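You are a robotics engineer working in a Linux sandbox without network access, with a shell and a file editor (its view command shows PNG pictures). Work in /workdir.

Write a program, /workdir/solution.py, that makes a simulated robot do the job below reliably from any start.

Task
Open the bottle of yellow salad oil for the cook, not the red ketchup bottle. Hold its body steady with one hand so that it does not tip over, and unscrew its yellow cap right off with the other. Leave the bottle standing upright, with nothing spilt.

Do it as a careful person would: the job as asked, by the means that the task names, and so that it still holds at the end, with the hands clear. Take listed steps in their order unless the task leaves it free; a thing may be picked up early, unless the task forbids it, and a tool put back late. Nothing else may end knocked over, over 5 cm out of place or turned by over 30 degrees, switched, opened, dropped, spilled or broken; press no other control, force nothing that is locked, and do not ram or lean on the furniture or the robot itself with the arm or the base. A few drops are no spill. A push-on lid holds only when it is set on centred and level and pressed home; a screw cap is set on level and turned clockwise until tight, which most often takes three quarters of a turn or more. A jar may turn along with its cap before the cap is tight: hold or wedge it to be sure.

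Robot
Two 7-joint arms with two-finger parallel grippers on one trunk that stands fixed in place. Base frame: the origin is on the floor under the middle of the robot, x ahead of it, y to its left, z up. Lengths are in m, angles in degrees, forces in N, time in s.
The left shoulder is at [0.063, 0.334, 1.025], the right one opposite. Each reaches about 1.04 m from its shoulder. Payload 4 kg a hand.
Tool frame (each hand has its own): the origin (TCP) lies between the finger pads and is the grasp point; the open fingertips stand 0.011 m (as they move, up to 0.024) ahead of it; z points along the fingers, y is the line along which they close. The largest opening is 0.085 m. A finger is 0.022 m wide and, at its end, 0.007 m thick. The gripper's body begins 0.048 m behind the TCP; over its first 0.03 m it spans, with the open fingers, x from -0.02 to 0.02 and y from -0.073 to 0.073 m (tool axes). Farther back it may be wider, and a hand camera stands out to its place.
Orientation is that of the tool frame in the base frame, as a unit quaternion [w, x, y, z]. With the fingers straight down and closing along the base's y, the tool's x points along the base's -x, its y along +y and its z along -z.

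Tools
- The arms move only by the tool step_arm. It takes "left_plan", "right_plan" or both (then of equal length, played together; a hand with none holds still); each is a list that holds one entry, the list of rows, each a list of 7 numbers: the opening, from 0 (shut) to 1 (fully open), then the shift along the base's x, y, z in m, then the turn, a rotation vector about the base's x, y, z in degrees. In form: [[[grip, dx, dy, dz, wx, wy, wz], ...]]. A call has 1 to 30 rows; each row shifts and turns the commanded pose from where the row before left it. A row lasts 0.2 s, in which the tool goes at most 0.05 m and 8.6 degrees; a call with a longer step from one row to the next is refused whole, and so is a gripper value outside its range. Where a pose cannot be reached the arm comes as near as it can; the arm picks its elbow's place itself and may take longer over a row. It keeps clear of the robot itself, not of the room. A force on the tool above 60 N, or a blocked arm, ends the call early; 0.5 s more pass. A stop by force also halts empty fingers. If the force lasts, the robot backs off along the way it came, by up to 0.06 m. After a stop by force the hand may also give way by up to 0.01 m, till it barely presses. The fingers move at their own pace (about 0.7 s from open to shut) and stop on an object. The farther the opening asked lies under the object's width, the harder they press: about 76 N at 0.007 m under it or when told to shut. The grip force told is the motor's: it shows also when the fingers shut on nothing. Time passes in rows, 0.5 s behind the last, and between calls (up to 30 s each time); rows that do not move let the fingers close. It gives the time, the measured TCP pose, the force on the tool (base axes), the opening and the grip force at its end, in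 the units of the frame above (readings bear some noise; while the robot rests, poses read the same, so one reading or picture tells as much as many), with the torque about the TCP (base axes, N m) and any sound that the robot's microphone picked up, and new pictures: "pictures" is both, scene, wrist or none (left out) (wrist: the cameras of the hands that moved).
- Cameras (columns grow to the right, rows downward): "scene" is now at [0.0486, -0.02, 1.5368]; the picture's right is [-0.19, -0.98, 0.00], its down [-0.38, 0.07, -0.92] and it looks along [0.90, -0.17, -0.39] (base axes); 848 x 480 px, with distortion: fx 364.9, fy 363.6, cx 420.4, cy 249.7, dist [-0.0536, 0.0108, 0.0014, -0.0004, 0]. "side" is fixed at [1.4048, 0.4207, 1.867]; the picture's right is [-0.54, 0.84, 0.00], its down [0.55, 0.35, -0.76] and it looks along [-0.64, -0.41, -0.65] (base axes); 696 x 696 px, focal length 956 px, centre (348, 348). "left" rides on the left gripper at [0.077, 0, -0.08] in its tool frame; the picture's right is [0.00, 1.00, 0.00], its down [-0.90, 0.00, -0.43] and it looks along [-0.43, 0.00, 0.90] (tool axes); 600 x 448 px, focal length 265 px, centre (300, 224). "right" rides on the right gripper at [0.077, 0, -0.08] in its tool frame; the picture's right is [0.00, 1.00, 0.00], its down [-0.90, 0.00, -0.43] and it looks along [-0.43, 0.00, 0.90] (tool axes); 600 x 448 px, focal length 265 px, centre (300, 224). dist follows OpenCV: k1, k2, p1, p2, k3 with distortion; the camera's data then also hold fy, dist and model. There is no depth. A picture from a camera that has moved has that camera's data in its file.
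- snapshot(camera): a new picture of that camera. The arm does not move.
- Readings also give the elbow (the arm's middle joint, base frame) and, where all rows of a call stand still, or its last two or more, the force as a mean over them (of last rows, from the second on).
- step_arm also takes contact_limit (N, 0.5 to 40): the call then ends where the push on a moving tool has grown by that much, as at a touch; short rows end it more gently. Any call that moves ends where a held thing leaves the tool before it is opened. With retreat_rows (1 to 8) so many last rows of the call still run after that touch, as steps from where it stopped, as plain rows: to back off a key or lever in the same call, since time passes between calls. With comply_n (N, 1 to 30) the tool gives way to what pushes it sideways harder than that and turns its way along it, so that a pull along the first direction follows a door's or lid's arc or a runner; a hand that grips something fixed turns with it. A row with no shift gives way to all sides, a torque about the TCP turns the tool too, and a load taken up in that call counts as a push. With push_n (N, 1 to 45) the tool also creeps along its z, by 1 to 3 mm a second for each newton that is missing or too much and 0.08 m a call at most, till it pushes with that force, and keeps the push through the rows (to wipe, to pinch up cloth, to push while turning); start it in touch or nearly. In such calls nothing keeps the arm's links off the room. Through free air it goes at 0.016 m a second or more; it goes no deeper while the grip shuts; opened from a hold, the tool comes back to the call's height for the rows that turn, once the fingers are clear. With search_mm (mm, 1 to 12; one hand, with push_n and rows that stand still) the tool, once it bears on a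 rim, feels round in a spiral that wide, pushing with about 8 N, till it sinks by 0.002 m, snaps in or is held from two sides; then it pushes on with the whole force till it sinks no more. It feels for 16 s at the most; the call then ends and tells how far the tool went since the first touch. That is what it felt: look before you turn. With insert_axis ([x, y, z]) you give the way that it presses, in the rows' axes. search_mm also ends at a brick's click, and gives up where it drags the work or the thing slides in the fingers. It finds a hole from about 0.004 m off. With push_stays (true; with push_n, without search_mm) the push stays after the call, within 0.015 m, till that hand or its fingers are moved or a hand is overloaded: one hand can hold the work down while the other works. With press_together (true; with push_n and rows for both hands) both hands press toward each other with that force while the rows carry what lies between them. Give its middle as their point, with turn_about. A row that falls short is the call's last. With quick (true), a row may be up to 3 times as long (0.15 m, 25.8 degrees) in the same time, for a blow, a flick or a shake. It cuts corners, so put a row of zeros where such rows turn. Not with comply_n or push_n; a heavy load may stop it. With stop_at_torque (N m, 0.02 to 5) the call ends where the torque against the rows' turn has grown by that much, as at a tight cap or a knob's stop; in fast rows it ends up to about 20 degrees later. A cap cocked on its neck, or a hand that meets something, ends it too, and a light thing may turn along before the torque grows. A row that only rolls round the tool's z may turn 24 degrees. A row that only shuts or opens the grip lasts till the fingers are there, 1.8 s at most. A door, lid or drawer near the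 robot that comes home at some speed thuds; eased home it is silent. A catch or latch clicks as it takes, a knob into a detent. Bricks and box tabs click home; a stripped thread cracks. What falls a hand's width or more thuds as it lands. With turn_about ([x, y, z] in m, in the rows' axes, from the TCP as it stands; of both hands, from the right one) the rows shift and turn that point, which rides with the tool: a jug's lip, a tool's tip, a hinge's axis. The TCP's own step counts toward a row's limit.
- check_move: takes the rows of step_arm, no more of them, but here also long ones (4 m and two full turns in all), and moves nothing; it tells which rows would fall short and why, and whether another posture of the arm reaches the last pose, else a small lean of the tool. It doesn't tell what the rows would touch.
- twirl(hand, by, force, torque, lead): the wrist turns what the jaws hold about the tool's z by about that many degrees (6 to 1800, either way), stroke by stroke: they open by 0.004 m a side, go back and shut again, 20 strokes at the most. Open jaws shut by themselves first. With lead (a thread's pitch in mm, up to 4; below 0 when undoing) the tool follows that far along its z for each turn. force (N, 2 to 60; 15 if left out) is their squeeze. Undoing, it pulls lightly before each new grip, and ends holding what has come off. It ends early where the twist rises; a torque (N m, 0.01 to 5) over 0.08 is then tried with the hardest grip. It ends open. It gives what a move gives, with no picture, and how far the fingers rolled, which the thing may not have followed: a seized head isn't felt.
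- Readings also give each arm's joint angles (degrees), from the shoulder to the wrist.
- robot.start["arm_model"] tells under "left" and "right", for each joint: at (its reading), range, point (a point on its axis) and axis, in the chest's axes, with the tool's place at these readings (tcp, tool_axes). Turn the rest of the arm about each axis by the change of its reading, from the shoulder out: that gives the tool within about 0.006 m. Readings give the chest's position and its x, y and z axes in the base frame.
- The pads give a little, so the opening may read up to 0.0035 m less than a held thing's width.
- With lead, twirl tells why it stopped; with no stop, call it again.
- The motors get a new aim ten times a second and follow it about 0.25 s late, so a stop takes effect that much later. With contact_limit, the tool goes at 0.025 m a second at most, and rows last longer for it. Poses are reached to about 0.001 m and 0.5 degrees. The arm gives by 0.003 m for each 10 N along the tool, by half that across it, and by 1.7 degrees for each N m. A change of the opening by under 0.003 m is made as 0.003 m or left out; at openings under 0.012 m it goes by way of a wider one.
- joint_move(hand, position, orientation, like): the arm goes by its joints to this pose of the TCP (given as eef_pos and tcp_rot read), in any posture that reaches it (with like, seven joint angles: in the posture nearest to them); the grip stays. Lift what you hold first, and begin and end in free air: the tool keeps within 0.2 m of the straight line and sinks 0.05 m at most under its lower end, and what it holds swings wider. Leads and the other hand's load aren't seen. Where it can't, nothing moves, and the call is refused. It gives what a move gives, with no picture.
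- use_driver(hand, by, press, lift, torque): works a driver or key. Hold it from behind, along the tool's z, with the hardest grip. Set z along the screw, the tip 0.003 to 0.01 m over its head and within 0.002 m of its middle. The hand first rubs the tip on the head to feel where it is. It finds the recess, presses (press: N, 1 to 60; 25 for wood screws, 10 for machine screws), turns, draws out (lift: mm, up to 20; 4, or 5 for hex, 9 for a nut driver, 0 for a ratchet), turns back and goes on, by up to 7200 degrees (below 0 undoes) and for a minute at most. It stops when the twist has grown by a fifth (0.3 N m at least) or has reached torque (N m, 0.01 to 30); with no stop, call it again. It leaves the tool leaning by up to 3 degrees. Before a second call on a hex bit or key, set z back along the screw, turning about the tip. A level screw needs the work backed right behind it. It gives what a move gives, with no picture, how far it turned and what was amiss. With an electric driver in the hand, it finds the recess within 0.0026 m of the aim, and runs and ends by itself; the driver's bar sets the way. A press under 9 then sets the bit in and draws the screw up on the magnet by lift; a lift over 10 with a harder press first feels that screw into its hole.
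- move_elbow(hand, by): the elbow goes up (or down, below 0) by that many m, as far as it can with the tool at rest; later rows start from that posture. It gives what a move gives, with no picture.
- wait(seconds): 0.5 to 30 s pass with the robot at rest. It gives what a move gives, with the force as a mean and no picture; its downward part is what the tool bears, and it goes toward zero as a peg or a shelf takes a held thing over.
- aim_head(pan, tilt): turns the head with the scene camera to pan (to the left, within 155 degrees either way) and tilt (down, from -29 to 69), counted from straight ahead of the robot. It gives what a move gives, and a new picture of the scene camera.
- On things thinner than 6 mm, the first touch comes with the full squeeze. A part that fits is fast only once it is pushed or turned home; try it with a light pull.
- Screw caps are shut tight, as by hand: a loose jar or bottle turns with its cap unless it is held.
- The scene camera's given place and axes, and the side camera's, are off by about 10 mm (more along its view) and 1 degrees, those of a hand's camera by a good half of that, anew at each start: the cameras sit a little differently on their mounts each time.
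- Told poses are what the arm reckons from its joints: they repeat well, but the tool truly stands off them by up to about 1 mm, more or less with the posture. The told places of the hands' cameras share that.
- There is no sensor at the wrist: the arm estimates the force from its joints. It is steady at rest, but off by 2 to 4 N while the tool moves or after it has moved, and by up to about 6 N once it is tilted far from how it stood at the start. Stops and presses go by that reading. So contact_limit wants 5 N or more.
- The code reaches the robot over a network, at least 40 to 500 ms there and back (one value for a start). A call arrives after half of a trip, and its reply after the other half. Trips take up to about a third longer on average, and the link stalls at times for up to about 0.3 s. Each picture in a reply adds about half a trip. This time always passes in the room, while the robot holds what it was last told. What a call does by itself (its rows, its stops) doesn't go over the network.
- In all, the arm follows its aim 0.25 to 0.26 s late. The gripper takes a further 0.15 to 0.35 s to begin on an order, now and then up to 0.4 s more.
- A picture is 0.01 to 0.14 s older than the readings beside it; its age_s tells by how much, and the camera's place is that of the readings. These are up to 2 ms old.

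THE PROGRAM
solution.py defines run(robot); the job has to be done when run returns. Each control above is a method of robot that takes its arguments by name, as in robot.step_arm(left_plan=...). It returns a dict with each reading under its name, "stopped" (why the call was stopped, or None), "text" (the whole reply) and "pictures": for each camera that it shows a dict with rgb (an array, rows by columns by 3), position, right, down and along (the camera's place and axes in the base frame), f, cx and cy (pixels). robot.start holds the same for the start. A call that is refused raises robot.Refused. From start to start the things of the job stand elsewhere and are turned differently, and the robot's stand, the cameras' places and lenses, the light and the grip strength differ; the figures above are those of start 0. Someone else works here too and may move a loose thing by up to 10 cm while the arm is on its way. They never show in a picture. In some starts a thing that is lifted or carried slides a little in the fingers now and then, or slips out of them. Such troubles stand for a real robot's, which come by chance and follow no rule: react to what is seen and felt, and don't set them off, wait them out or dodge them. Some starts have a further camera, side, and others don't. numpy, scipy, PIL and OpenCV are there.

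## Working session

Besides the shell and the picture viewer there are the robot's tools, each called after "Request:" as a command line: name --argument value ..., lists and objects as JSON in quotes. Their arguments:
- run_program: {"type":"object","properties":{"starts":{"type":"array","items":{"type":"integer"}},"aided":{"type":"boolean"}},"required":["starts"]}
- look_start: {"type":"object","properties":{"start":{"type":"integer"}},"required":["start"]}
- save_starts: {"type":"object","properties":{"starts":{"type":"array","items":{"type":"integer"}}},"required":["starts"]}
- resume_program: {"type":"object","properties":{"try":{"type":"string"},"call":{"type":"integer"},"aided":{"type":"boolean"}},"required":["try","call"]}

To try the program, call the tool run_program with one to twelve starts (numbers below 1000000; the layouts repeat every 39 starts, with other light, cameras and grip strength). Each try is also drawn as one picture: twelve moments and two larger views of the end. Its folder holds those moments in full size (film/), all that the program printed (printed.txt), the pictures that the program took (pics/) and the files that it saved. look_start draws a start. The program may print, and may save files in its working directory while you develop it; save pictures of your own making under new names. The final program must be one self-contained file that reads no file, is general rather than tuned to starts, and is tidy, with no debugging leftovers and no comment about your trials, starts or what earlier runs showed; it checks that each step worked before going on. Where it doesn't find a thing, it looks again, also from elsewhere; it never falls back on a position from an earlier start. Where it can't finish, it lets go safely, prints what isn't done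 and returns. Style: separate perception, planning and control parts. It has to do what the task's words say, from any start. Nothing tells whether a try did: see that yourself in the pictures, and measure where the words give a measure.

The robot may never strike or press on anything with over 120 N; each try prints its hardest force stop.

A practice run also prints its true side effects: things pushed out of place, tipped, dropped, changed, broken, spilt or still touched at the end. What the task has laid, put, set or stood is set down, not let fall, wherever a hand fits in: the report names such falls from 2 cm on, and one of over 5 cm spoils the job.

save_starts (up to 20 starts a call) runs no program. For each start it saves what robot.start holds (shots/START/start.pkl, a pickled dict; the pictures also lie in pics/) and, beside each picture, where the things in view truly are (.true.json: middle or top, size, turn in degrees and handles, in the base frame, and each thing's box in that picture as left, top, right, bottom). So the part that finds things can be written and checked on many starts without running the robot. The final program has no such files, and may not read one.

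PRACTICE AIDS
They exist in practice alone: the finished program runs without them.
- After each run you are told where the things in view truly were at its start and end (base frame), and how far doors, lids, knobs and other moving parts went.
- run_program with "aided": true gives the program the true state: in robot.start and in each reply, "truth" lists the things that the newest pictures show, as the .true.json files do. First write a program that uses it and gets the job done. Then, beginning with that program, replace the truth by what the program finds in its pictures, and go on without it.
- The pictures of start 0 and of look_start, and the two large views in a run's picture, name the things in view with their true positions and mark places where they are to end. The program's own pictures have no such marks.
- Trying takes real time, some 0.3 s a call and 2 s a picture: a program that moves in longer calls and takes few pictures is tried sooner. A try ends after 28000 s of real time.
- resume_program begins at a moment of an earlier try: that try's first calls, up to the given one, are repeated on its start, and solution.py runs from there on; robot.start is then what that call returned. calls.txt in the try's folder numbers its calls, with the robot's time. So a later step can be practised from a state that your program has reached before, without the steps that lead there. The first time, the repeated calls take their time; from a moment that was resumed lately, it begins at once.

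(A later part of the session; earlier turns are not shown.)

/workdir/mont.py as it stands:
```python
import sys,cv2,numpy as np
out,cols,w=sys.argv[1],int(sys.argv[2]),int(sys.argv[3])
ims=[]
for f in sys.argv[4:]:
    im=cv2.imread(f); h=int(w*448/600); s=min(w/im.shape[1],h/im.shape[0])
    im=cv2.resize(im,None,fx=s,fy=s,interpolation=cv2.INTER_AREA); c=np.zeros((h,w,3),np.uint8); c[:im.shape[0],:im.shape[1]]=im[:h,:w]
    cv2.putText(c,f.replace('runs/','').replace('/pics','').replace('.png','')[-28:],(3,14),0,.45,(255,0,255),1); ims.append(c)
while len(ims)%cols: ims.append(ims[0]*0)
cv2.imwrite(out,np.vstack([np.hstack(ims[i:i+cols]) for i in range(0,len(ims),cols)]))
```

Request:
run_program --starts '[796421,326823,948332,458581,882750,945937,833657,677775,37452,595450,318630,829726]'

```text
start 796421: the program ran to its end; ended at 129 s after 75 calls; force stops 0; side effects: none; picture: runs/016_start796421/film.png
truly, at the start (base frame, m): salad oil bottle middle [0.903, 0.035, 0.979], turned 171.0 degrees
truly, at the end (base frame, m): salad oil bottle middle [0.904, 0.036, 0.979], turned 171.0 degrees; lid middle [0.869, 0.139, 1.073], turned -94.0 degrees; ketchup bottle middle [0.869, 0.139, 0.979], turned -94.0 degrees; lid middle [0.897, -0.147, 0.888], turned 59.0 degrees
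The oil bottle stands open.

start 326823: the program ran to its end; ended at 148 s after 87 calls; force stops 0; side effects: none; picture: runs/016_start326823/film.png
truly, at the start (base frame, m): salad oil bottle middle [0.84, 0.228, 0.979], turned 72.0 degrees
truly, at the end (base frame, m): salad oil bottle middle [0.841, 0.227, 0.979], turned 71.0 degrees; lid middle [0.851, 0.329, 1.073], turned -86.0 degrees; ketchup bottle middle [0.851, 0.329, 0.979], turned -86.0 degrees; lid middle [0.837, 0.117, 0.888], turned -38.0 degrees
The oil bottle stands open.

start 948332: the program ran to its end; ended at 141 s after 75 calls; force stops 0; side effects: none; picture: runs/016_start948332/film.png
truly, at the start (base frame, m): salad oil bottle middle [0.949, 0.115, 0.979], turned -109.0 degrees
truly, at the end (base frame, m): salad oil bottle middle [0.949, 0.116, 0.979], turned -104.0 degrees; lid middle [0.916, 0.396, 1.073], turned -86.0 degrees; ketchup bottle middle [0.916, 0.396, 0.979], turned -86.0 degrees; lid middle [0.888, 0.297, 0.888], turned 173.0 degrees
The oil bottle stands open.

start 458581: the program ran to its end; ended at 169 s after 87 calls; force stops 0; side effects: none; picture: runs/016_start458581/film.png
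truly, at the start (base frame, m): salad oil bottle middle [0.904, 0.149, 0.979], turned -132.0 degrees
truly, at the end (base frame, m): salad oil bottle middle [0.903, 0.148, 0.979], turned -126.0 degrees; lid middle [0.748, 0.332, 1.073], turned -86.0 degrees; ketchup bottle middle [0.748, 0.332, 0.979], turned -86.0 degrees; lid middle [0.897, 0.019, 0.888], turned 118.0 degrees
The oil bottle stands open.

start 882750: the program ran to its end; ended at 135 s after 75 calls; force stops 0; side effects: none; picture: runs/016_start882750/film.png
truly, at the start (base frame, m): salad oil bottle middle [0.735, 0.006, 0.979], turned 44.0 degrees; lid middle [0.59, 0.225, 1.073], turned -88.0 degrees; ketchup bottle middle [0.59, 0.225, 0.979], turned -88.0 degrees; clear round tub middle [0.531, -0.343, 0.946], turned -88.0 degrees; lid middle [0.735, 0.006, 1.073], turned 44.0 degrees
truly, at the end (base frame, m): salad oil bottle middle [0.735, 0.007, 0.979], turned 44.0 degrees; lid middle [0.59, 0.225, 1.073], turned -88.0 degrees; ketchup bottle middle [0.59, 0.225, 0.979], turned -88.0 degrees; clear round tub middle [0.531, -0.343, 0.946], turned -88.0 degrees; lid middle [0.78, -0.171, 0.888], turned -58.0 degrees
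truly, parts that move: wire egg cutter wire frame turns from 0 (shut) to 100 (open) degrees: -0 at the start, -0 to -0 on the way, -0 at the end
The oil bottle stands open.

start 945937: the program ran to its end; ended at 198 s after 111 calls; force stops 0; side effects: none; picture: runs/016_start945937/film.png
truly, at the start (base frame, m): salad oil bottle middle [0.994, -0.045, 0.979], turned -71.0 degrees
truly, at the end (base frame, m): salad oil bottle middle [0.995, -0.044, 0.979], turned -74.0 degrees; lid middle [1.122, 0.146, 1.073], turned -96.0 degrees; lid middle [0.99, -0.224, 0.888], turned -174.0 degrees; ketchup bottle middle [1.122, 0.146, 0.979], turned -96.0 degrees
The oil bottle stands open.

start 833657: the program ran to its end; ended at 129 s after 75 calls; force stops 0; side effects: none; picture: runs/016_start833657/film.png
truly, at the start (base frame, m): salad oil bottle middle [0.746, 0.015, 0.979], turned -31.0 degrees; lid middle [0.746, 0.015, 1.073], turned -31.0 degrees
truly, at the end (base frame, m): salad oil bottle middle [0.747, 0.016, 0.979], turned -30.0 degrees; lid middle [0.731, -0.161, 0.888], turned -129.0 degrees
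The oil bottle stands open.

start 677775: the program ran to its end; ended at 170 s after 87 calls; force stops 0; side effects: none; picture: runs/016_start677775/film.png
truly, at the start (base frame, m): salad oil bottle middle [0.633, 0.004, 0.979], turned -91.0 degrees; lid middle [0.633, 0.004, 1.073], turned -91.0 degrees; lid middle [0.69, -0.086, 1.073], turned 92.0 degrees; ketchup bottle middle [0.69, -0.086, 0.979], turned 92.0 degrees
truly, at the end (base frame, m): salad oil bottle middle [0.633, 0.003, 0.979], turned -93.0 degrees; lid middle [0.69, -0.086, 1.073], turned 92.0 degrees; ketchup bottle middle [0.69, -0.086, 0.979], turned 92.0 degrees; lid middle [0.634, 0.183, 0.888], turned -177.0 degrees
The oil bottle stands open.

start 37452: the program ran to its end; ended at 124 s after 75 calls; force stops 0; side effects: none; picture: runs/016_start37452/film.png
truly, at the start (base frame, m): salad oil bottle middle [0.785, -0.356, 0.979], turned 2.0 degrees
truly, at the end (base frame, m): salad oil bottle middle [0.785, -0.357, 0.979], turned 2.0 degrees; lid middle [0.823, -0.2, 0.888], turned -106.0 degrees; lid middle [0.967, 0.036, 1.073], turned -97.0 degrees; clear round tub middle [0.815, -0.613, 0.946], turned -97.0 degrees
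The oil bottle stands open.

start 595450: the program ran to its end; ended at 159 s after 87 calls; force stops 0; side effects: none; picture: runs/016_start595450/film.png
truly, at the start (base frame, m): salad oil bottle middle [0.742, -0.399, 0.979], turned 118.0 degrees; lid middle [0.742, -0.399, 1.073], turned 118.0 degrees
truly, at the end (base frame, m): salad oil bottle middle [0.743, -0.399, 0.979], turned 119.0 degrees; lid middle [0.78, -0.245, 0.888], turned 17.0 degrees; lid middle [0.942, 0.034, 1.073], turned -92.0 degrees
The oil bottle stands open.

start 318630: the program ran to its end; ended at 124 s after 75 calls; force stops 0; side effects: none; picture: runs/016_start318630/film.png
truly, at the start (base frame, m): salad oil bottle middle [0.933, -0.082, 0.979], turned 0.0 degrees
truly, at the end (base frame, m): salad oil bottle middle [0.933, -0.083, 0.979], turned -1.0 degrees; lid middle [0.844, -0.211, 0.888], turned -111.0 degrees; lid middle [0.951, 0.342, 1.073], turned -84.0 degrees; clear round tub middle [0.945, -0.35, 0.946], turned -84.0 degrees; ketchup bottle middle [0.951, 0.342, 0.979], turned -84.0 degrees
The oil bottle stands open.

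start 829726: the program ran to its end; ended at 121 s after 69 calls; force stops 0; side effects: none; picture: runs/016_start829726/film.png
truly, at the start (base frame, m): salad oil bottle middle [0.913, -0.213, 0.979], turned -85.0 degrees
truly, at the end (base frame, m): salad oil bottle middle [0.913, -0.214, 0.979], turned -85.0 degrees; lid middle [0.953, 0.117, 1.073], turned -87.0 degrees; ketchup bottle middle [0.953, 0.117, 0.979], turned -87.0 degrees; lid middle [0.911, -0.059, 0.888], turned -146.0 degrees; clear round tub middle [0.906, -0.446, 0.946], turned -87.0 degrees
The oil bottle stands open.
```

```bash
cd /workdir && cat > ends.py <<'EOF'
import sys,glob
from PIL import Image, ImageDraw
ds=sorted(glob.glob(f'runs/{sys.argv[1]}_start*'))
W,H=440,330
im=Image.new('RGB',(4*W,((len(ds)+3)//4)*H))
for i,d in enumerate(ds):
    f=sorted(glob.glob(d+'/pics/*_left.png'))[-1]
    p=Image.open(f).convert('RGB').crop((60,0,540,360)).resize((W,H))
    ImageDraw.Draw(p).text((4,4),d.split('start')[1],fill=(255,0,255))
    im.paste(p,((i%4)*W,(i//4)*H))
im.save(f'pics/ends_{sys.argv[1]}.png')
EOF
python ends.py 016; md5sum solution.py
```

```text
828b626896869c136916548cf6de5563  solution.py
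```

View /workdir/pics/ends_016.png

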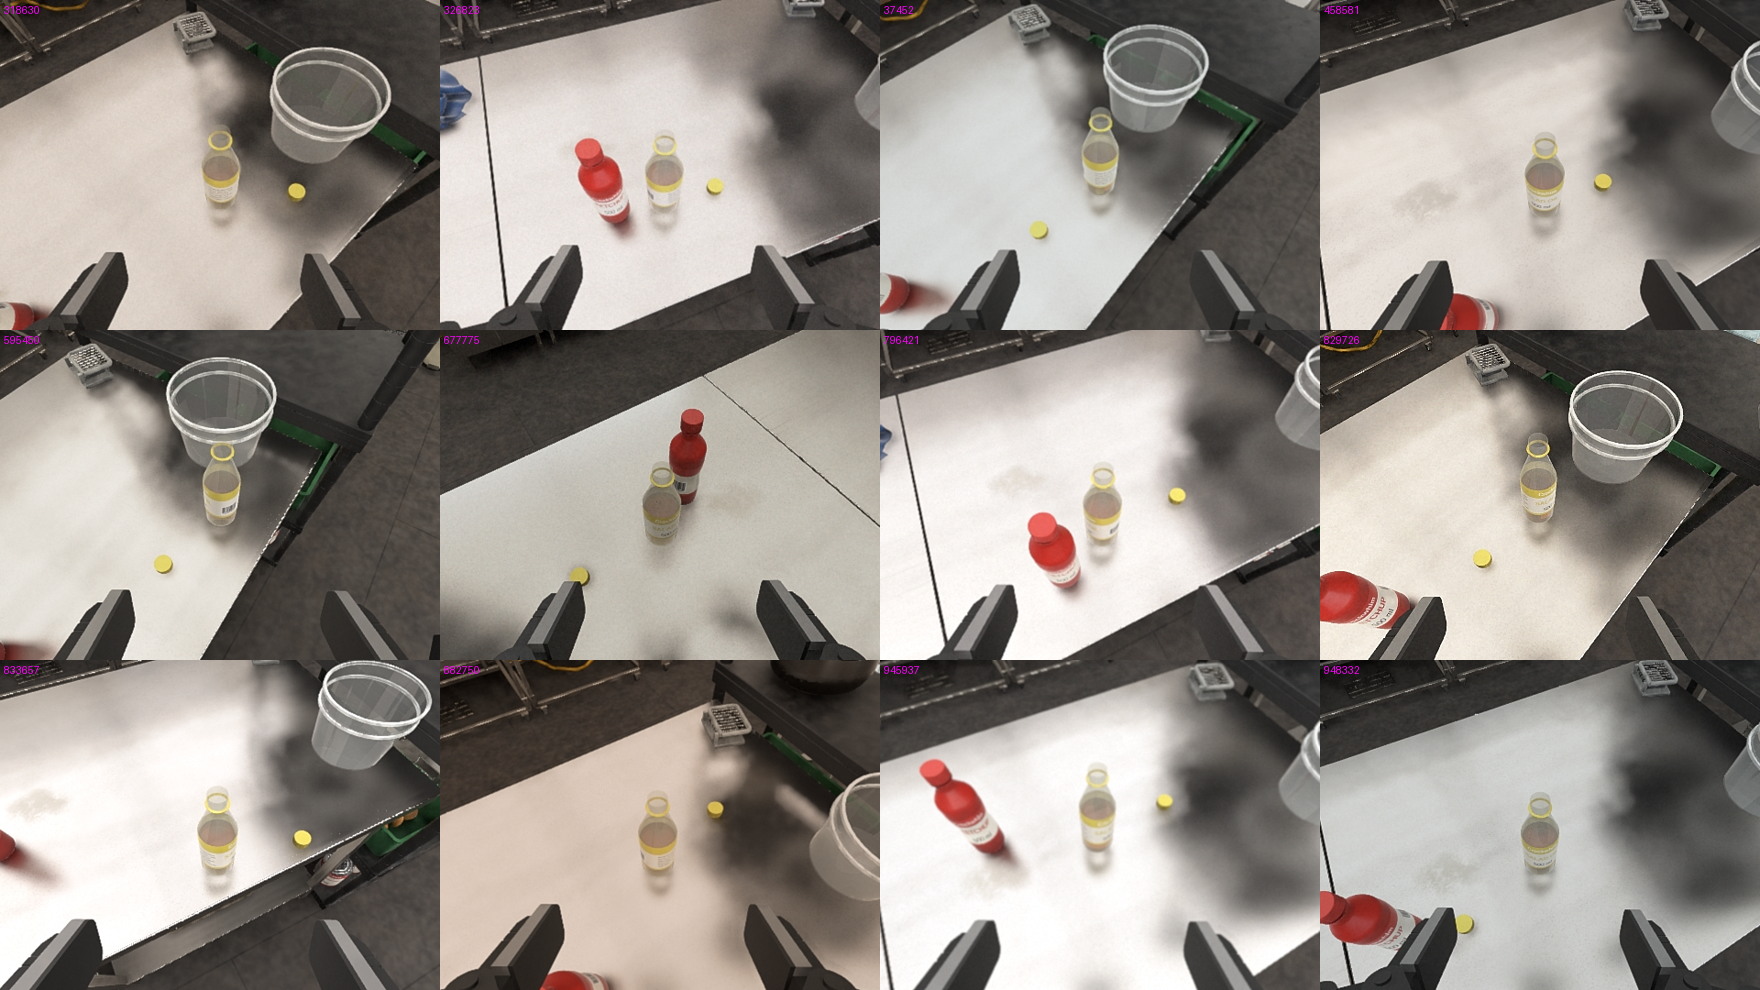

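```bash
cd /workdir && python mont.py pics/stain.png 4 440 $(for s in 458581 796421 945937 677775; do ls runs/016_start$s/pics/*_left.png | sed -n 2p; done); ls runs/016_start945937/pics | grep png | tr '\n' ' '; cut -c1-60 runs/016_start945937/calls.txt | awk '{print $0}' | grep -c joint_move
```

```text
000_left.png 000_right.png 000_scene.png 000_side.png 005_scene.png 006_left.png 007_right.png 010_right.png 012_right.png 014_right.png 017_right.png 019_right.png 021_right.png 024_right.png 026_right.png 028_right.png 031_right.png 132_right.png 137_left.png 138_right.png 139_scene.png 2
```

View /workdir/pics/stain.png

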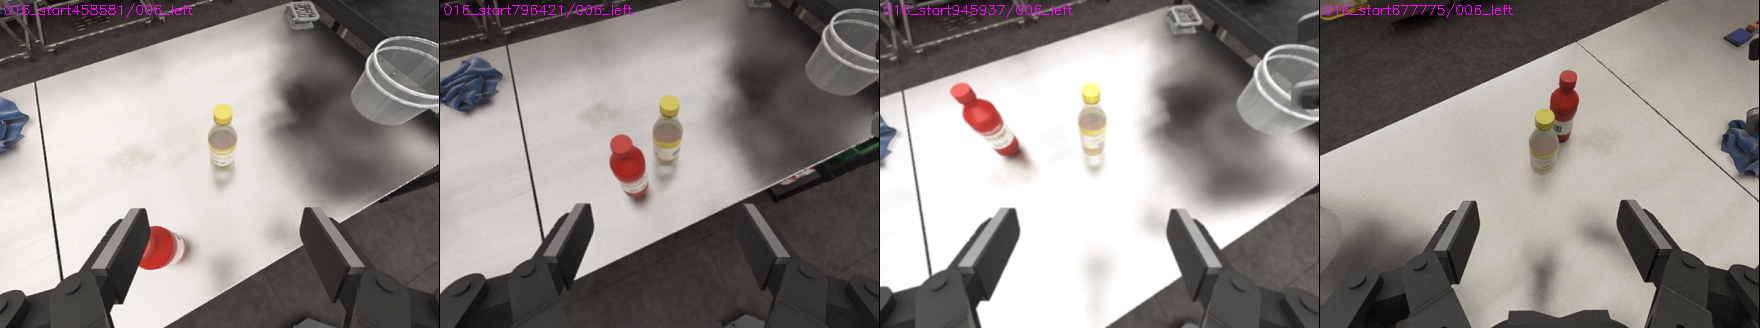

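Request:
run_program --starts '[66655,200816,145047,475495,599829,315481,486965,695266,130703,733839,319036,17138]'

```text
start 66655: the program ran to its end; ended at 121 s after 69 calls; force stops 0; side effects: none; picture: runs/017_start66655/film.png
truly, at the start (base frame, m): salad oil bottle middle [0.748, -0.034, 0.979], turned 133.0 degrees
truly, at the end (base frame, m): salad oil bottle middle [0.751, -0.034, 0.979], turned 134.0 degrees; lid middle [0.745, -0.191, 0.888], turned 46.0 degrees; lid middle [0.905, 0.256, 1.073], turned -88.0 degrees; ketchup bottle middle [0.905, 0.256, 0.979], turned -88.0 degrees
The oil bottle stands open.

start 200816: the program ran to its end; ended at 123 s after 75 calls; force stops 0; side effects: none; picture: runs/017_start200816/film.png
truly, at the start (base frame, m): salad oil bottle middle [0.723, -0.214, 0.979], turned -129.0 degrees; lid middle [0.723, -0.214, 1.073], turned -129.0 degrees
truly, at the end (base frame, m): salad oil bottle middle [0.722, -0.215, 0.979], turned -131.0 degrees; lid middle [0.72, -0.394, 0.888], turned 133.0 degrees; lid middle [0.957, 0.102, 1.073], turned -88.0 degrees
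The oil bottle stands open.

start 145047: the program ran to its end; ended at 124 s after 75 calls; force stops 0; side effects: none; picture: runs/017_start145047/film.png
truly, at the start (base frame, m): salad oil bottle middle [0.904, -0.033, 0.979], turned 171.0 degrees
truly, at the end (base frame, m): salad oil bottle middle [0.904, -0.035, 0.979], turned 170.0 degrees; lid middle [0.897, -0.189, 0.888], turned 73.0 degrees
The oil bottle stands open.

start 475495: the program ran to its end; ended at 131 s after 75 calls; force stops 0; side effects: none; picture: runs/017_start475495/film.png
truly, at the start (base frame, m): salad oil bottle middle [0.91, -0.006, 0.979], turned -76.0 degrees
truly, at the end (base frame, m): salad oil bottle middle [0.911, -0.006, 0.979], turned -76.0 degrees; lid middle [0.977, 0.153, 1.073], turned -86.0 degrees; ketchup bottle middle [0.977, 0.153, 0.979], turned -86.0 degrees; lid middle [0.908, -0.16, 0.888], turned -172.0 degrees
The oil bottle stands open.

start 599829: the program ran to its end; ended at 121 s after 69 calls; force stops 0; side effects: none; picture: runs/017_start599829/film.png
truly, at the start (base frame, m): salad oil bottle middle [0.918, -0.22, 0.979], turned 136.0 degrees
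truly, at the end (base frame, m): salad oil bottle middle [0.918, -0.221, 0.979], turned 136.0 degrees; lid middle [0.917, 0.151, 1.073], turned -95.0 degrees; lid middle [0.869, -0.345, 0.888], turned 42.0 degrees; ketchup bottle middle [0.917, 0.151, 0.979], turned -95.0 degrees; clear round tub middle [0.847, -0.566, 0.946], turned -95.0 degrees
The oil bottle stands open.

start 315481: the program ran to its end; ended at 130 s after 69 calls; force stops 0; side effects: none; picture: runs/017_start315481/film.png
truly, at the start (base frame, m): salad oil bottle middle [0.78, -0.184, 0.979], turned -123.0 degrees; lid middle [0.78, -0.184, 1.073], turned -123.0 degrees
truly, at the end (base frame, m): salad oil bottle middle [0.78, -0.185, 0.979], turned -127.0 degrees; lid middle [0.927, 0.11, 1.073], turned -90.0 degrees; lid middle [0.728, -0.335, 0.888], turned 161.0 degrees; ketchup bottle middle [0.927, 0.11, 0.979], turned -90.0 degrees
The oil bottle stands open.

start 486965: the program ran to its end; ended at 131 s after 75 calls; force stops 0; side effects: none; picture: runs/017_start486965/film.png
truly, at the start (base frame, m): salad oil bottle middle [0.767, -0.297, 0.979], turned 78.0 degrees; lid middle [0.767, -0.297, 1.073], turned 78.0 degrees
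truly, at the end (base frame, m): salad oil bottle middle [0.766, -0.298, 0.979], turned 74.0 degrees; lid middle [0.87, 0.086, 1.073], turned -97.0 degrees; lid middle [0.71, -0.451, 0.888], turned -16.0 degrees; ketchup bottle middle [0.87, 0.086, 0.979], turned -97.0 degrees
The oil bottle stands open.

start 695266: the program ran to its end; ended at 116 s after 69 calls; force stops 0; side effects: none; picture: runs/017_start695266/film.png
truly, at the start (base frame, m): salad oil bottle middle [0.807, -0.038, 0.979], turned 167.0 degrees
truly, at the end (base frame, m): salad oil bottle middle [0.807, -0.039, 0.979], turned 171.0 degrees; lid middle [0.8, -0.219, 0.888], turned 84.0 degrees
The oil bottle stands open.

start 130703: the program ran to its end; ended at 178 s after 109 calls; force stops 0; side effects: none; picture: runs/017_start130703/film.png
truly, at the start (base frame, m): salad oil bottle middle [0.689, -0.072, 0.979], turned 84.0 degrees; lid middle [0.689, -0.072, 1.073], turned 84.0 degrees
truly, at the end (base frame, m): salad oil bottle middle [0.689, -0.071, 0.979], turned 84.0 degrees; lid middle [0.688, 0.078, 0.888], turned -11.0 degrees
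The oil bottle stands open.

start 733839: the program ran to its end; ended at 136 s after 69 calls; force stops 0; side effects: none; picture: runs/017_start733839/film.png
truly, at the start (base frame, m): salad oil bottle middle [0.847, -0.066, 0.979], turned 107.0 degrees
truly, at the end (base frame, m): salad oil bottle middle [0.847, -0.068, 0.979], turned 106.0 degrees; lid middle [0.837, 0.233, 1.073], turned -90.0 degrees; ketchup bottle middle [0.837, 0.233, 0.979], turned -90.0 degrees; lid middle [0.849, -0.248, 0.888], turned 11.0 degrees
The oil bottle stands open.

start 319036: the program ran to its end; ended at 132 s after 75 calls; force stops 0; side effects: none; picture: runs/017_start319036/film.png
truly, at the start (base frame, m): salad oil bottle middle [0.735, -0.369, 0.979], turned 73.0 degrees; lid middle [0.735, -0.369, 1.073], turned 73.0 degrees
truly, at the end (base frame, m): salad oil bottle middle [0.736, -0.37, 0.979], turned 72.0 degrees; lid middle [0.737, -0.551, 0.888], turned -25.0 degrees
The oil bottle stands open.

start 17138: the program ran to its end; ended at 129 s after 69 calls; force stops 0; side effects: none; picture: runs/017_start17138/film.png
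truly, at the start (base frame, m): salad oil bottle middle [0.851, 0.042, 0.979], turned 23.0 degrees
truly, at the end (base frame, m): salad oil bottle middle [0.852, 0.042, 0.979], turned 22.0 degrees; lid middle [0.839, 0.192, 1.073], turned -95.0 degrees; ketchup bottle middle [0.839, 0.192, 0.979], turned -95.0 degrees; lid middle [0.842, -0.119, 0.888], turned -66.0 degrees
The oil bottle stands open.
```

```bash
cd /workdir && ls runs/017_start130703/pics | grep png | tr '\n' ' '; echo; cut -c1-70 runs/017_start130703/calls.txt | head -70; python ends.py 017
```

```text
000_left.png 000_right.png 000_scene.png 000_side.png 005_scene.png 006_left.png 007_right.png 010_left.png 012_left.png 014_left.png 017_left.png 019_left.png 022_left.png 024_left.png 026_left.png 029_left.png 129_left.png 134_left.png 135_right.png 136_scene.png 
1 7.5 s joint_move
2 14.3 s joint_move
3 15.6 s aim_head
4 15.9 s snapshot
5 16.5 s snapshot
6 21.4 s step_arm
7 21.5 s snapshot
8 23.9 s step_arm
9 24.1 s snapshot
10 26.3 s step_arm
11 26.5 s snapshot
12 29.1 s step_arm
13 29.3 s snapshot
14 31.1 s step_arm
15 31.3 s snapshot
16 33.3 s step_arm
17 33.4 s snapshot
18 35.8 s step_arm
19 36.0 s snapshot
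20 38.1 s step_arm
21 38.3 s snapshot
22 41.0 s step_arm
23 41.2 s snapshot
24 42.6 s step_arm
25 44.4 s step_arm
26 46.0 s step_arm
27 47.8 s step_arm
28 49.3 s step_arm
29 50.1 s step_arm
30 51.8 s step_arm
31 53.7 s step_arm
32 55.2 s step_arm
33 57.0 s step_arm
34 58.5 s step_arm
35 59.4 s step_arm
36 60.9 s step_arm
37 62.7 s step_arm
38 64.2 s step_arm
39 66.1 s step_arm
40 67.5 s step_arm
41 68.4 s step_arm
42 69.7 s step_arm
43 71.5 s step_arm
44 73.5 s step_arm
45 75.4 s step_arm
46 76.8 s step_arm
47 77.7 s step_arm
48 79.0 s step_arm
49 80.8 s step_arm
50 82.3 s step_arm
51 84.3 s step_arm
52 85.7 s step_arm
53 86.6 s step_arm
54 87.9 s step_arm
55 89.8 s step_arm
56 91.7 s step_arm
57 93.6 s step_arm
58 95.1 s step_arm
59 96.0 s step_arm
60 97.8 s step_arm
61 99.7 s step_arm
62 101.7 s step_arm
63 103.6 s step_arm
64 105.0 s step_arm
65 105.9 s step_arm
66 107.4 s step_arm
67 109.4 s step_arm
68 111.4 s step_arm
69 113.2 s step_arm
70 114.7 s step_arm
```

View /workdir/runs/017_start130703/film.png

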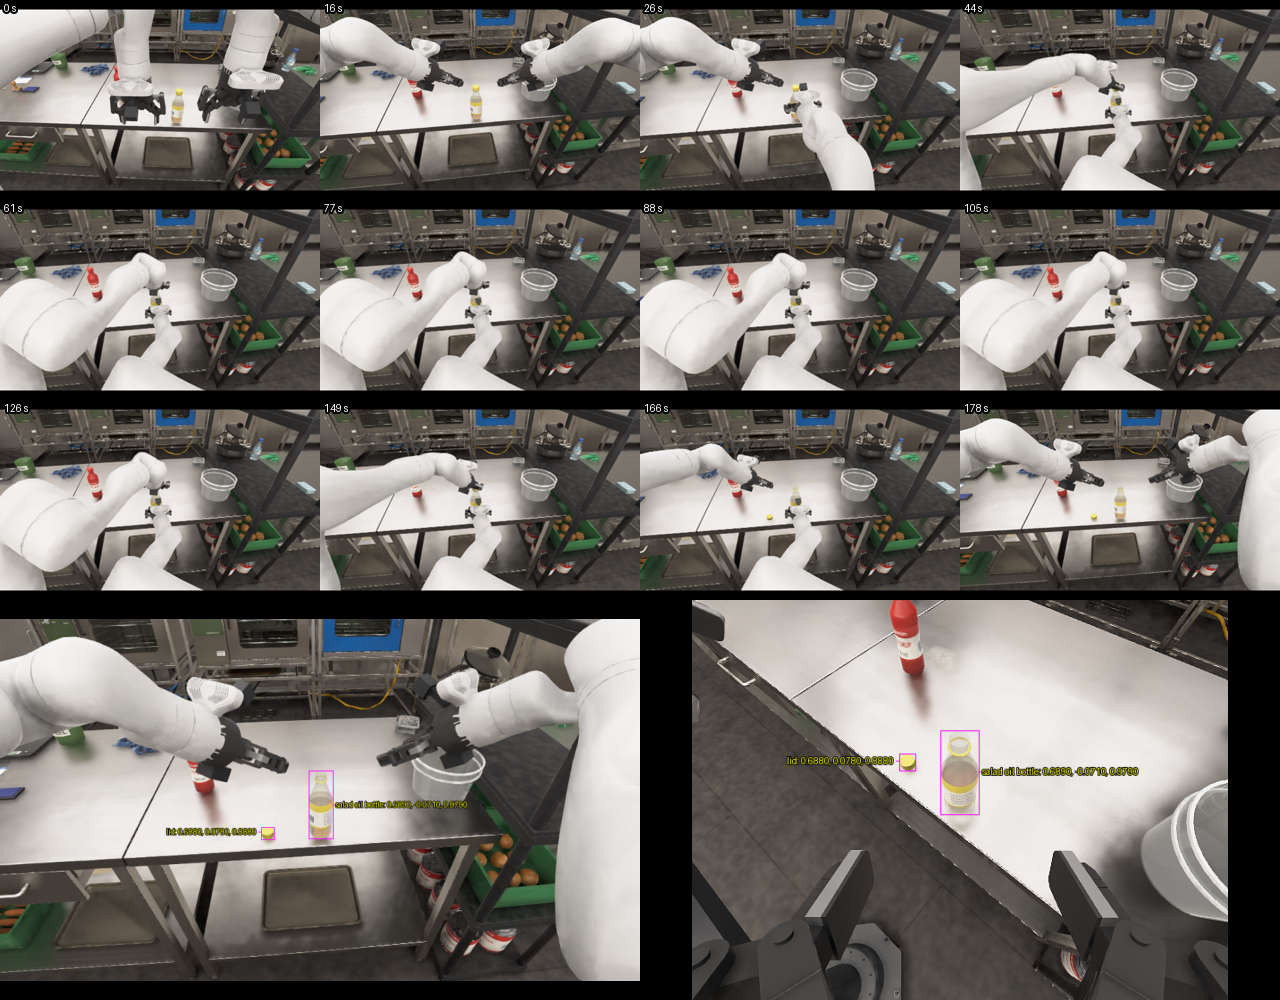

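Request:
run_program --starts '[934809,277349,521997,357574,233087,498094,204347,974091,92341,177752,790092,789472]'

```text
start 934809: the program ran to its end; ended at 126 s after 69 calls; force stops 0; side effects: none; picture: runs/018_start934809/film.png
truly, at the start (base frame, m): salad oil bottle middle [0.883, -0.001, 0.979], turned -82.0 degrees
truly, at the end (base frame, m): salad oil bottle middle [0.884, -0.001, 0.979], turned -80.0 degrees; lid middle [0.967, 0.09, 1.073], turned -95.0 degrees; ketchup bottle middle [0.967, 0.09, 0.979], turned -95.0 degrees; lid middle [0.881, -0.157, 0.888], turned -177.0 degrees
The oil bottle stands open.

start 277349: the program ran to its end; ended at 133 s after 69 calls; force stops 0; side effects: none; picture: runs/018_start277349/film.png
truly, at the start (base frame, m): salad oil bottle middle [0.913, 0.034, 0.979], turned -100.0 degrees
truly, at the end (base frame, m): salad oil bottle middle [0.914, 0.035, 0.979], turned -98.0 degrees; lid middle [0.857, -0.144, 0.888], turned 172.0 degrees; lid middle [0.977, 0.432, 1.073], turned -86.0 degrees
The oil bottle stands open.

start 521997: the program ran to its end; ended at 116 s after 69 calls; force stops 0; side effects: none; picture: runs/018_start521997/film.png
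truly, at the start (base frame, m): salad oil bottle middle [0.745, -0.089, 0.979], turned 179.0 degrees; lid middle [0.745, -0.089, 1.073], turned 179.0 degrees
truly, at the end (base frame, m): salad oil bottle middle [0.745, -0.089, 0.979], turned 178.0 degrees; lid middle [0.785, 0.228, 1.073], turned -91.0 degrees; ketchup bottle middle [0.785, 0.228, 0.979], turned -91.0 degrees; lid middle [0.738, -0.244, 0.888], turned 84.0 degrees
The oil bottle stands open.

start 357574: the program ran to its end; ended at 123 s after 75 calls; force stops 0; side effects: none; picture: runs/018_start357574/film.png
truly, at the start (base frame, m): salad oil bottle middle [0.777, 0.093, 0.979], turned -115.0 degrees
truly, at the end (base frame, m): salad oil bottle middle [0.777, 0.095, 0.979], turned -114.0 degrees; lid middle [0.774, 0.247, 0.888], turned 121.0 degrees; lid middle [0.984, 0.241, 1.073], turned -85.0 degrees
The oil bottle stands open.

start 233087: the program ran to its end; ended at 122 s after 69 calls; force stops 0; side effects: none; picture: runs/018_start233087/film.png
truly, at the start (base frame, m): salad oil bottle middle [0.784, -0.037, 0.979], turned -144.0 degrees
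truly, at the end (base frame, m): salad oil bottle middle [0.785, -0.037, 0.979], turned -145.0 degrees; lid middle [0.781, -0.22, 0.888], turned 129.0 degrees
The oil bottle stands open.

start 498094: the program ran to its end; ended at 119 s after 69 calls; force stops 0; side effects: none; picture: runs/018_start498094/film.png
truly, at the start (base frame, m): salad oil bottle middle [0.863, 0.159, 0.979], turned 120.0 degrees
truly, at the end (base frame, m): salad oil bottle middle [0.863, 0.16, 0.979], turned 121.0 degrees; lid middle [1.044, 0.171, 1.073], turned -92.0 degrees; lid middle [0.907, 0.334, 0.888], turned 42.0 degrees; ketchup bottle middle [1.044, 0.171, 0.979], turned -92.0 degrees
The oil bottle stands open.

start 204347: the program ran to its end; ended at 143 s after 69 calls; force stops 0; side effects: none; picture: runs/018_start204347/film.png
truly, at the start (base frame, m): salad oil bottle middle [0.783, -0.05, 0.979], turned -166.0 degrees
truly, at the end (base frame, m): salad oil bottle middle [0.783, -0.05, 0.979], turned -165.0 degrees; lid middle [0.778, -0.234, 0.888], turned 104.0 degrees; lid middle [1.001, 0.121, 1.073], turned -92.0 degrees
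The oil bottle stands open.

start 974091: the program ran to its end; ended at 133 s after 75 calls; force stops 0; side effects: none; picture: runs/018_start974091/film.png
truly, at the start (base frame, m): salad oil bottle middle [0.731, -0.226, 0.979], turned 46.0 degrees; lid middle [0.731, -0.226, 1.073], turned 46.0 degrees
truly, at the end (base frame, m): salad oil bottle middle [0.731, -0.227, 0.979], turned 48.0 degrees; lid middle [0.87, 0.19, 1.073], turned -90.0 degrees; lid middle [0.735, -0.408, 0.888], turned -45.0 degrees
The oil bottle stands open.

start 92341: the program ran to its end; ended at 147 s after 83 calls; force stops 0; side effects: none; picture: runs/018_start92341/film.png
truly, at the start (base frame, m): salad oil bottle middle [0.698, -0.058, 0.979], turned 69.0 degrees; lid middle [0.698, -0.058, 1.073], turned 69.0 degrees
truly, at the end (base frame, m): salad oil bottle middle [0.699, -0.059, 0.979], turned 69.0 degrees; lid middle [0.701, 0.123, 0.888], turned -6.0 degrees
The oil bottle stands open.

start 177752: the program ran to its end; ended at 126 s after 73 calls; force stops 0; side effects: none; picture: runs/018_start177752/film.png
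truly, at the start (base frame, m): salad oil bottle middle [0.703, 0.003, 0.979], turned 6.0 degrees; lid middle [0.703, 0.003, 1.073], turned 6.0 degrees; lid middle [0.733, 0.244, 1.073], turned -88.0 degrees
truly, at the end (base frame, m): salad oil bottle middle [0.704, 0.002, 0.979], turned 6.0 degrees; lid middle [0.733, 0.244, 1.073], turned -88.0 degrees; ketchup bottle middle [0.733, 0.244, 0.979], turned -88.0 degrees; lid middle [0.706, -0.176, 0.888], turned -74.0 degrees
truly, parts that move: wire egg cutter wire frame turns from 0 (shut) to 100 (open) degrees: -0 at the start, -0 to -0 on the way, -0 at the end
The oil bottle stands open.

start 790092: the program ran to its end; ended at 167 s after 89 calls; force stops 0; side effects: none; picture: runs/018_start790092/film.png
truly, at the start (base frame, m): salad oil bottle middle [0.974, -0.079, 0.979], turned 102.0 degrees
truly, at the end (base frame, m): salad oil bottle middle [0.975, -0.078, 0.979], turned 102.0 degrees; lid middle [1.015, 0.171, 1.073], turned -95.0 degrees; ketchup bottle middle [1.015, 0.171, 0.979], turned -95.0 degrees; lid middle [0.972, -0.259, 0.888], turned -2.0 degrees
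The oil bottle stands open.

start 789472: the program ran to its end; ended at 138 s after 75 calls; force stops 0; side effects: none; picture: runs/018_start789472/film.png
truly, at the start (base frame, m): salad oil bottle middle [0.745, -0.184, 0.979], turned 25.0 degrees
truly, at the end (base frame, m): salad oil bottle middle [0.745, -0.185, 0.979], turned 24.0 degrees; lid middle [0.744, -0.363, 0.888], turned -69.0 degrees; lid middle [0.936, 0.183, 1.073], turned -93.0 degrees
The oil bottle stands open.
```

Request:
run_program --starts '[568889,162315,169415,41,42,47,1000,1001,5003,70007,100019,900031]'

```text
start 568889: the program ran to its end; ended at 155 s after 75 calls; force stops 0; side effects: none; picture: runs/019_start568889/film.png
truly, at the start (base frame, m): salad oil bottle middle [0.73, 0.305, 0.979], turned 167.0 degrees; lid middle [0.73, 0.305, 1.073], turned 167.0 degrees
truly, at the end (base frame, m): salad oil bottle middle [0.73, 0.306, 0.979], turned 166.0 degrees; lid middle [0.728, 0.485, 0.888], turned 100.0 degrees; lid middle [0.902, 0.485, 1.073], turned -84.0 degrees
The oil bottle stands open.

start 162315: the program ran to its end; ended at 144 s after 67 calls; force stops 0; side effects: none; picture: runs/019_start162315/film.png
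truly, at the start (base frame, m): salad oil bottle middle [0.69, 0.154, 0.979], turned -177.0 degrees; lid middle [0.69, 0.154, 1.073], turned -177.0 degrees
truly, at the end (base frame, m): salad oil bottle middle [0.69, 0.154, 0.979], turned -178.0 degrees; lid middle [0.687, 0.303, 0.888], turned 79.0 degrees; lid middle [0.87, 0.334, 1.073], turned -84.0 degrees
The oil bottle stands open.

start 169415: the program ran to its end; ended at 124 s after 69 calls; force stops 0; side effects: none; picture: runs/019_start169415/film.png
truly, at the start (base frame, m): salad oil bottle middle [0.817, -0.005, 0.979], turned 43.0 degrees
truly, at the end (base frame, m): salad oil bottle middle [0.817, -0.006, 0.979], turned 43.0 degrees; lid middle [0.808, 0.281, 1.073], turned -83.0 degrees; ketchup bottle middle [0.808, 0.281, 0.979], turned -83.0 degrees; lid middle [0.808, -0.158, 0.888], turned -37.0 degrees
The oil bottle stands open.

start 41: the program ran to its end; ended at 129 s after 75 calls; force stops 0; side effects: none; picture: runs/019_start41/film.png
truly, at the start (base frame, m): salad oil bottle middle [0.903, 0.035, 0.979], turned 171.0 degrees
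truly, at the end (base frame, m): salad oil bottle middle [0.904, 0.036, 0.979], turned 172.0 degrees; lid middle [0.869, 0.139, 1.073], turned -94.0 degrees; ketchup bottle middle [0.869, 0.139, 0.979], turned -94.0 degrees; lid middle [0.899, -0.145, 0.888], turned 59.0 degrees
The oil bottle stands open.

start 42: the program ran to its end; ended at 143 s after 87 calls; force stops 0; side effects: none; picture: runs/019_start42/film.png
truly, at the start (base frame, m): salad oil bottle middle [0.84, 0.228, 0.979], turned 72.0 degrees
truly, at the end (base frame, m): salad oil bottle middle [0.841, 0.228, 0.979], turned 73.0 degrees; lid middle [0.851, 0.329, 1.073], turned -86.0 degrees; ketchup bottle middle [0.851, 0.329, 0.979], turned -86.0 degrees; lid middle [0.754, 0.353, 0.888], turned -32.0 degrees
The oil bottle stands open.

start 47: the program ran to its end; ended at 128 s after 69 calls; force stops 0; side effects: none; picture: runs/019_start47/film.png
truly, at the start (base frame, m): salad oil bottle middle [0.949, 0.115, 0.979], turned -109.0 degrees
truly, at the end (base frame, m): salad oil bottle middle [0.95, 0.117, 0.979], turned -107.0 degrees; lid middle [0.916, 0.396, 1.073], turned -86.0 degrees; ketchup bottle middle [0.916, 0.396, 0.979], turned -86.0 degrees; lid middle [0.898, 0.292, 0.888], turned 177.0 degrees
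The oil bottle stands open.

start 1000: the program ran to its end; ended at 118 s after 69 calls; force stops 0; side effects: none; picture: runs/019_start1000/film.png
truly, at the start (base frame, m): salad oil bottle middle [0.863, 0.159, 0.979], turned 120.0 degrees
truly, at the end (base frame, m): salad oil bottle middle [0.864, 0.159, 0.979], turned 119.0 degrees; lid middle [1.044, 0.171, 1.073], turned -92.0 degrees; lid middle [0.863, 0.313, 0.888], turned 32.0 degrees; ketchup bottle middle [1.044, 0.171, 0.979], turned -92.0 degrees
The oil bottle stands open.

start 1001: the program ran to its end; ended at 118 s after 69 calls; force stops 0; side effects: none; picture: runs/019_start1001/film.png
truly, at the start (base frame, m): salad oil bottle middle [0.783, -0.05, 0.979], turned -166.0 degrees
truly, at the end (base frame, m): salad oil bottle middle [0.784, -0.051, 0.979], turned -166.0 degrees; lid middle [0.781, -0.229, 0.888], turned 109.0 degrees; lid middle [1.001, 0.121, 1.073], turned -92.0 degrees
The oil bottle stands open.

start 5003: the program ran to its end; ended at 128 s after 75 calls; force stops 0; side effects: none; picture: runs/019_start5003/film.png
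truly, at the start (base frame, m): salad oil bottle middle [0.767, -0.296, 0.979], turned 78.0 degrees; lid middle [0.767, -0.296, 1.073], turned 78.0 degrees
truly, at the end (base frame, m): salad oil bottle middle [0.767, -0.298, 0.979], turned 74.0 degrees; lid middle [0.87, 0.086, 1.073], turned -97.0 degrees; lid middle [0.714, -0.451, 0.888], turned -15.0 degrees; ketchup bottle middle [0.87, 0.086, 0.979], turned -97.0 degrees
The oil bottle stands open.

start 70007: the program ran to its end; ended at 175 s after 87 calls; force stops 0; side effects: none; picture: runs/019_start70007/film.png
truly, at the start (base frame, m): salad oil bottle middle [0.903, 0.035, 0.979], turned 171.0 degrees
truly, at the end (base frame, m): salad oil bottle middle [0.904, 0.036, 0.979], turned 171.0 degrees; lid middle [0.869, 0.139, 1.073], turned -94.0 degrees; ketchup bottle middle [0.869, 0.139, 0.979], turned -94.0 degrees; lid middle [0.901, -0.146, 0.888], turned 56.0 degrees
The oil bottle stands open.

start 100019: the program ran to its end; ended at 117 s after 69 calls; force stops 0; side effects: none; picture: runs/019_start100019/film.png
truly, at the start (base frame, m): salad oil bottle middle [0.784, -0.037, 0.979], turned -144.0 degrees
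truly, at the end (base frame, m): salad oil bottle middle [0.784, -0.038, 0.979], turned -146.0 degrees; lid middle [0.78, -0.217, 0.888], turned 130.0 degrees
The oil bottle stands open.

start 900031: the program ran to its end; ended at 160 s after 85 calls; force stops 0; side effects: none; picture: runs/019_start900031/film.png
truly, at the start (base frame, m): salad oil bottle middle [0.698, -0.058, 0.979], turned 69.0 degrees; lid middle [0.698, -0.058, 1.073], turned 69.0 degrees
truly, at the end (base frame, m): salad oil bottle middle [0.699, -0.058, 0.979], turned 69.0 degrees; lid middle [0.739, 0.098, 0.888], turned -50.0 degrees
The oil bottle stands open.
```

```bash
cd /workdir && python ends.py 018 && python ends.py 019 && cat runs/01[6-9]_*/printed.txt | sort | uniq -c; md5sum solution.py
```

```text
     48 The oil bottle stands open.
828b626896869c136916548cf6de5563  solution.py
```

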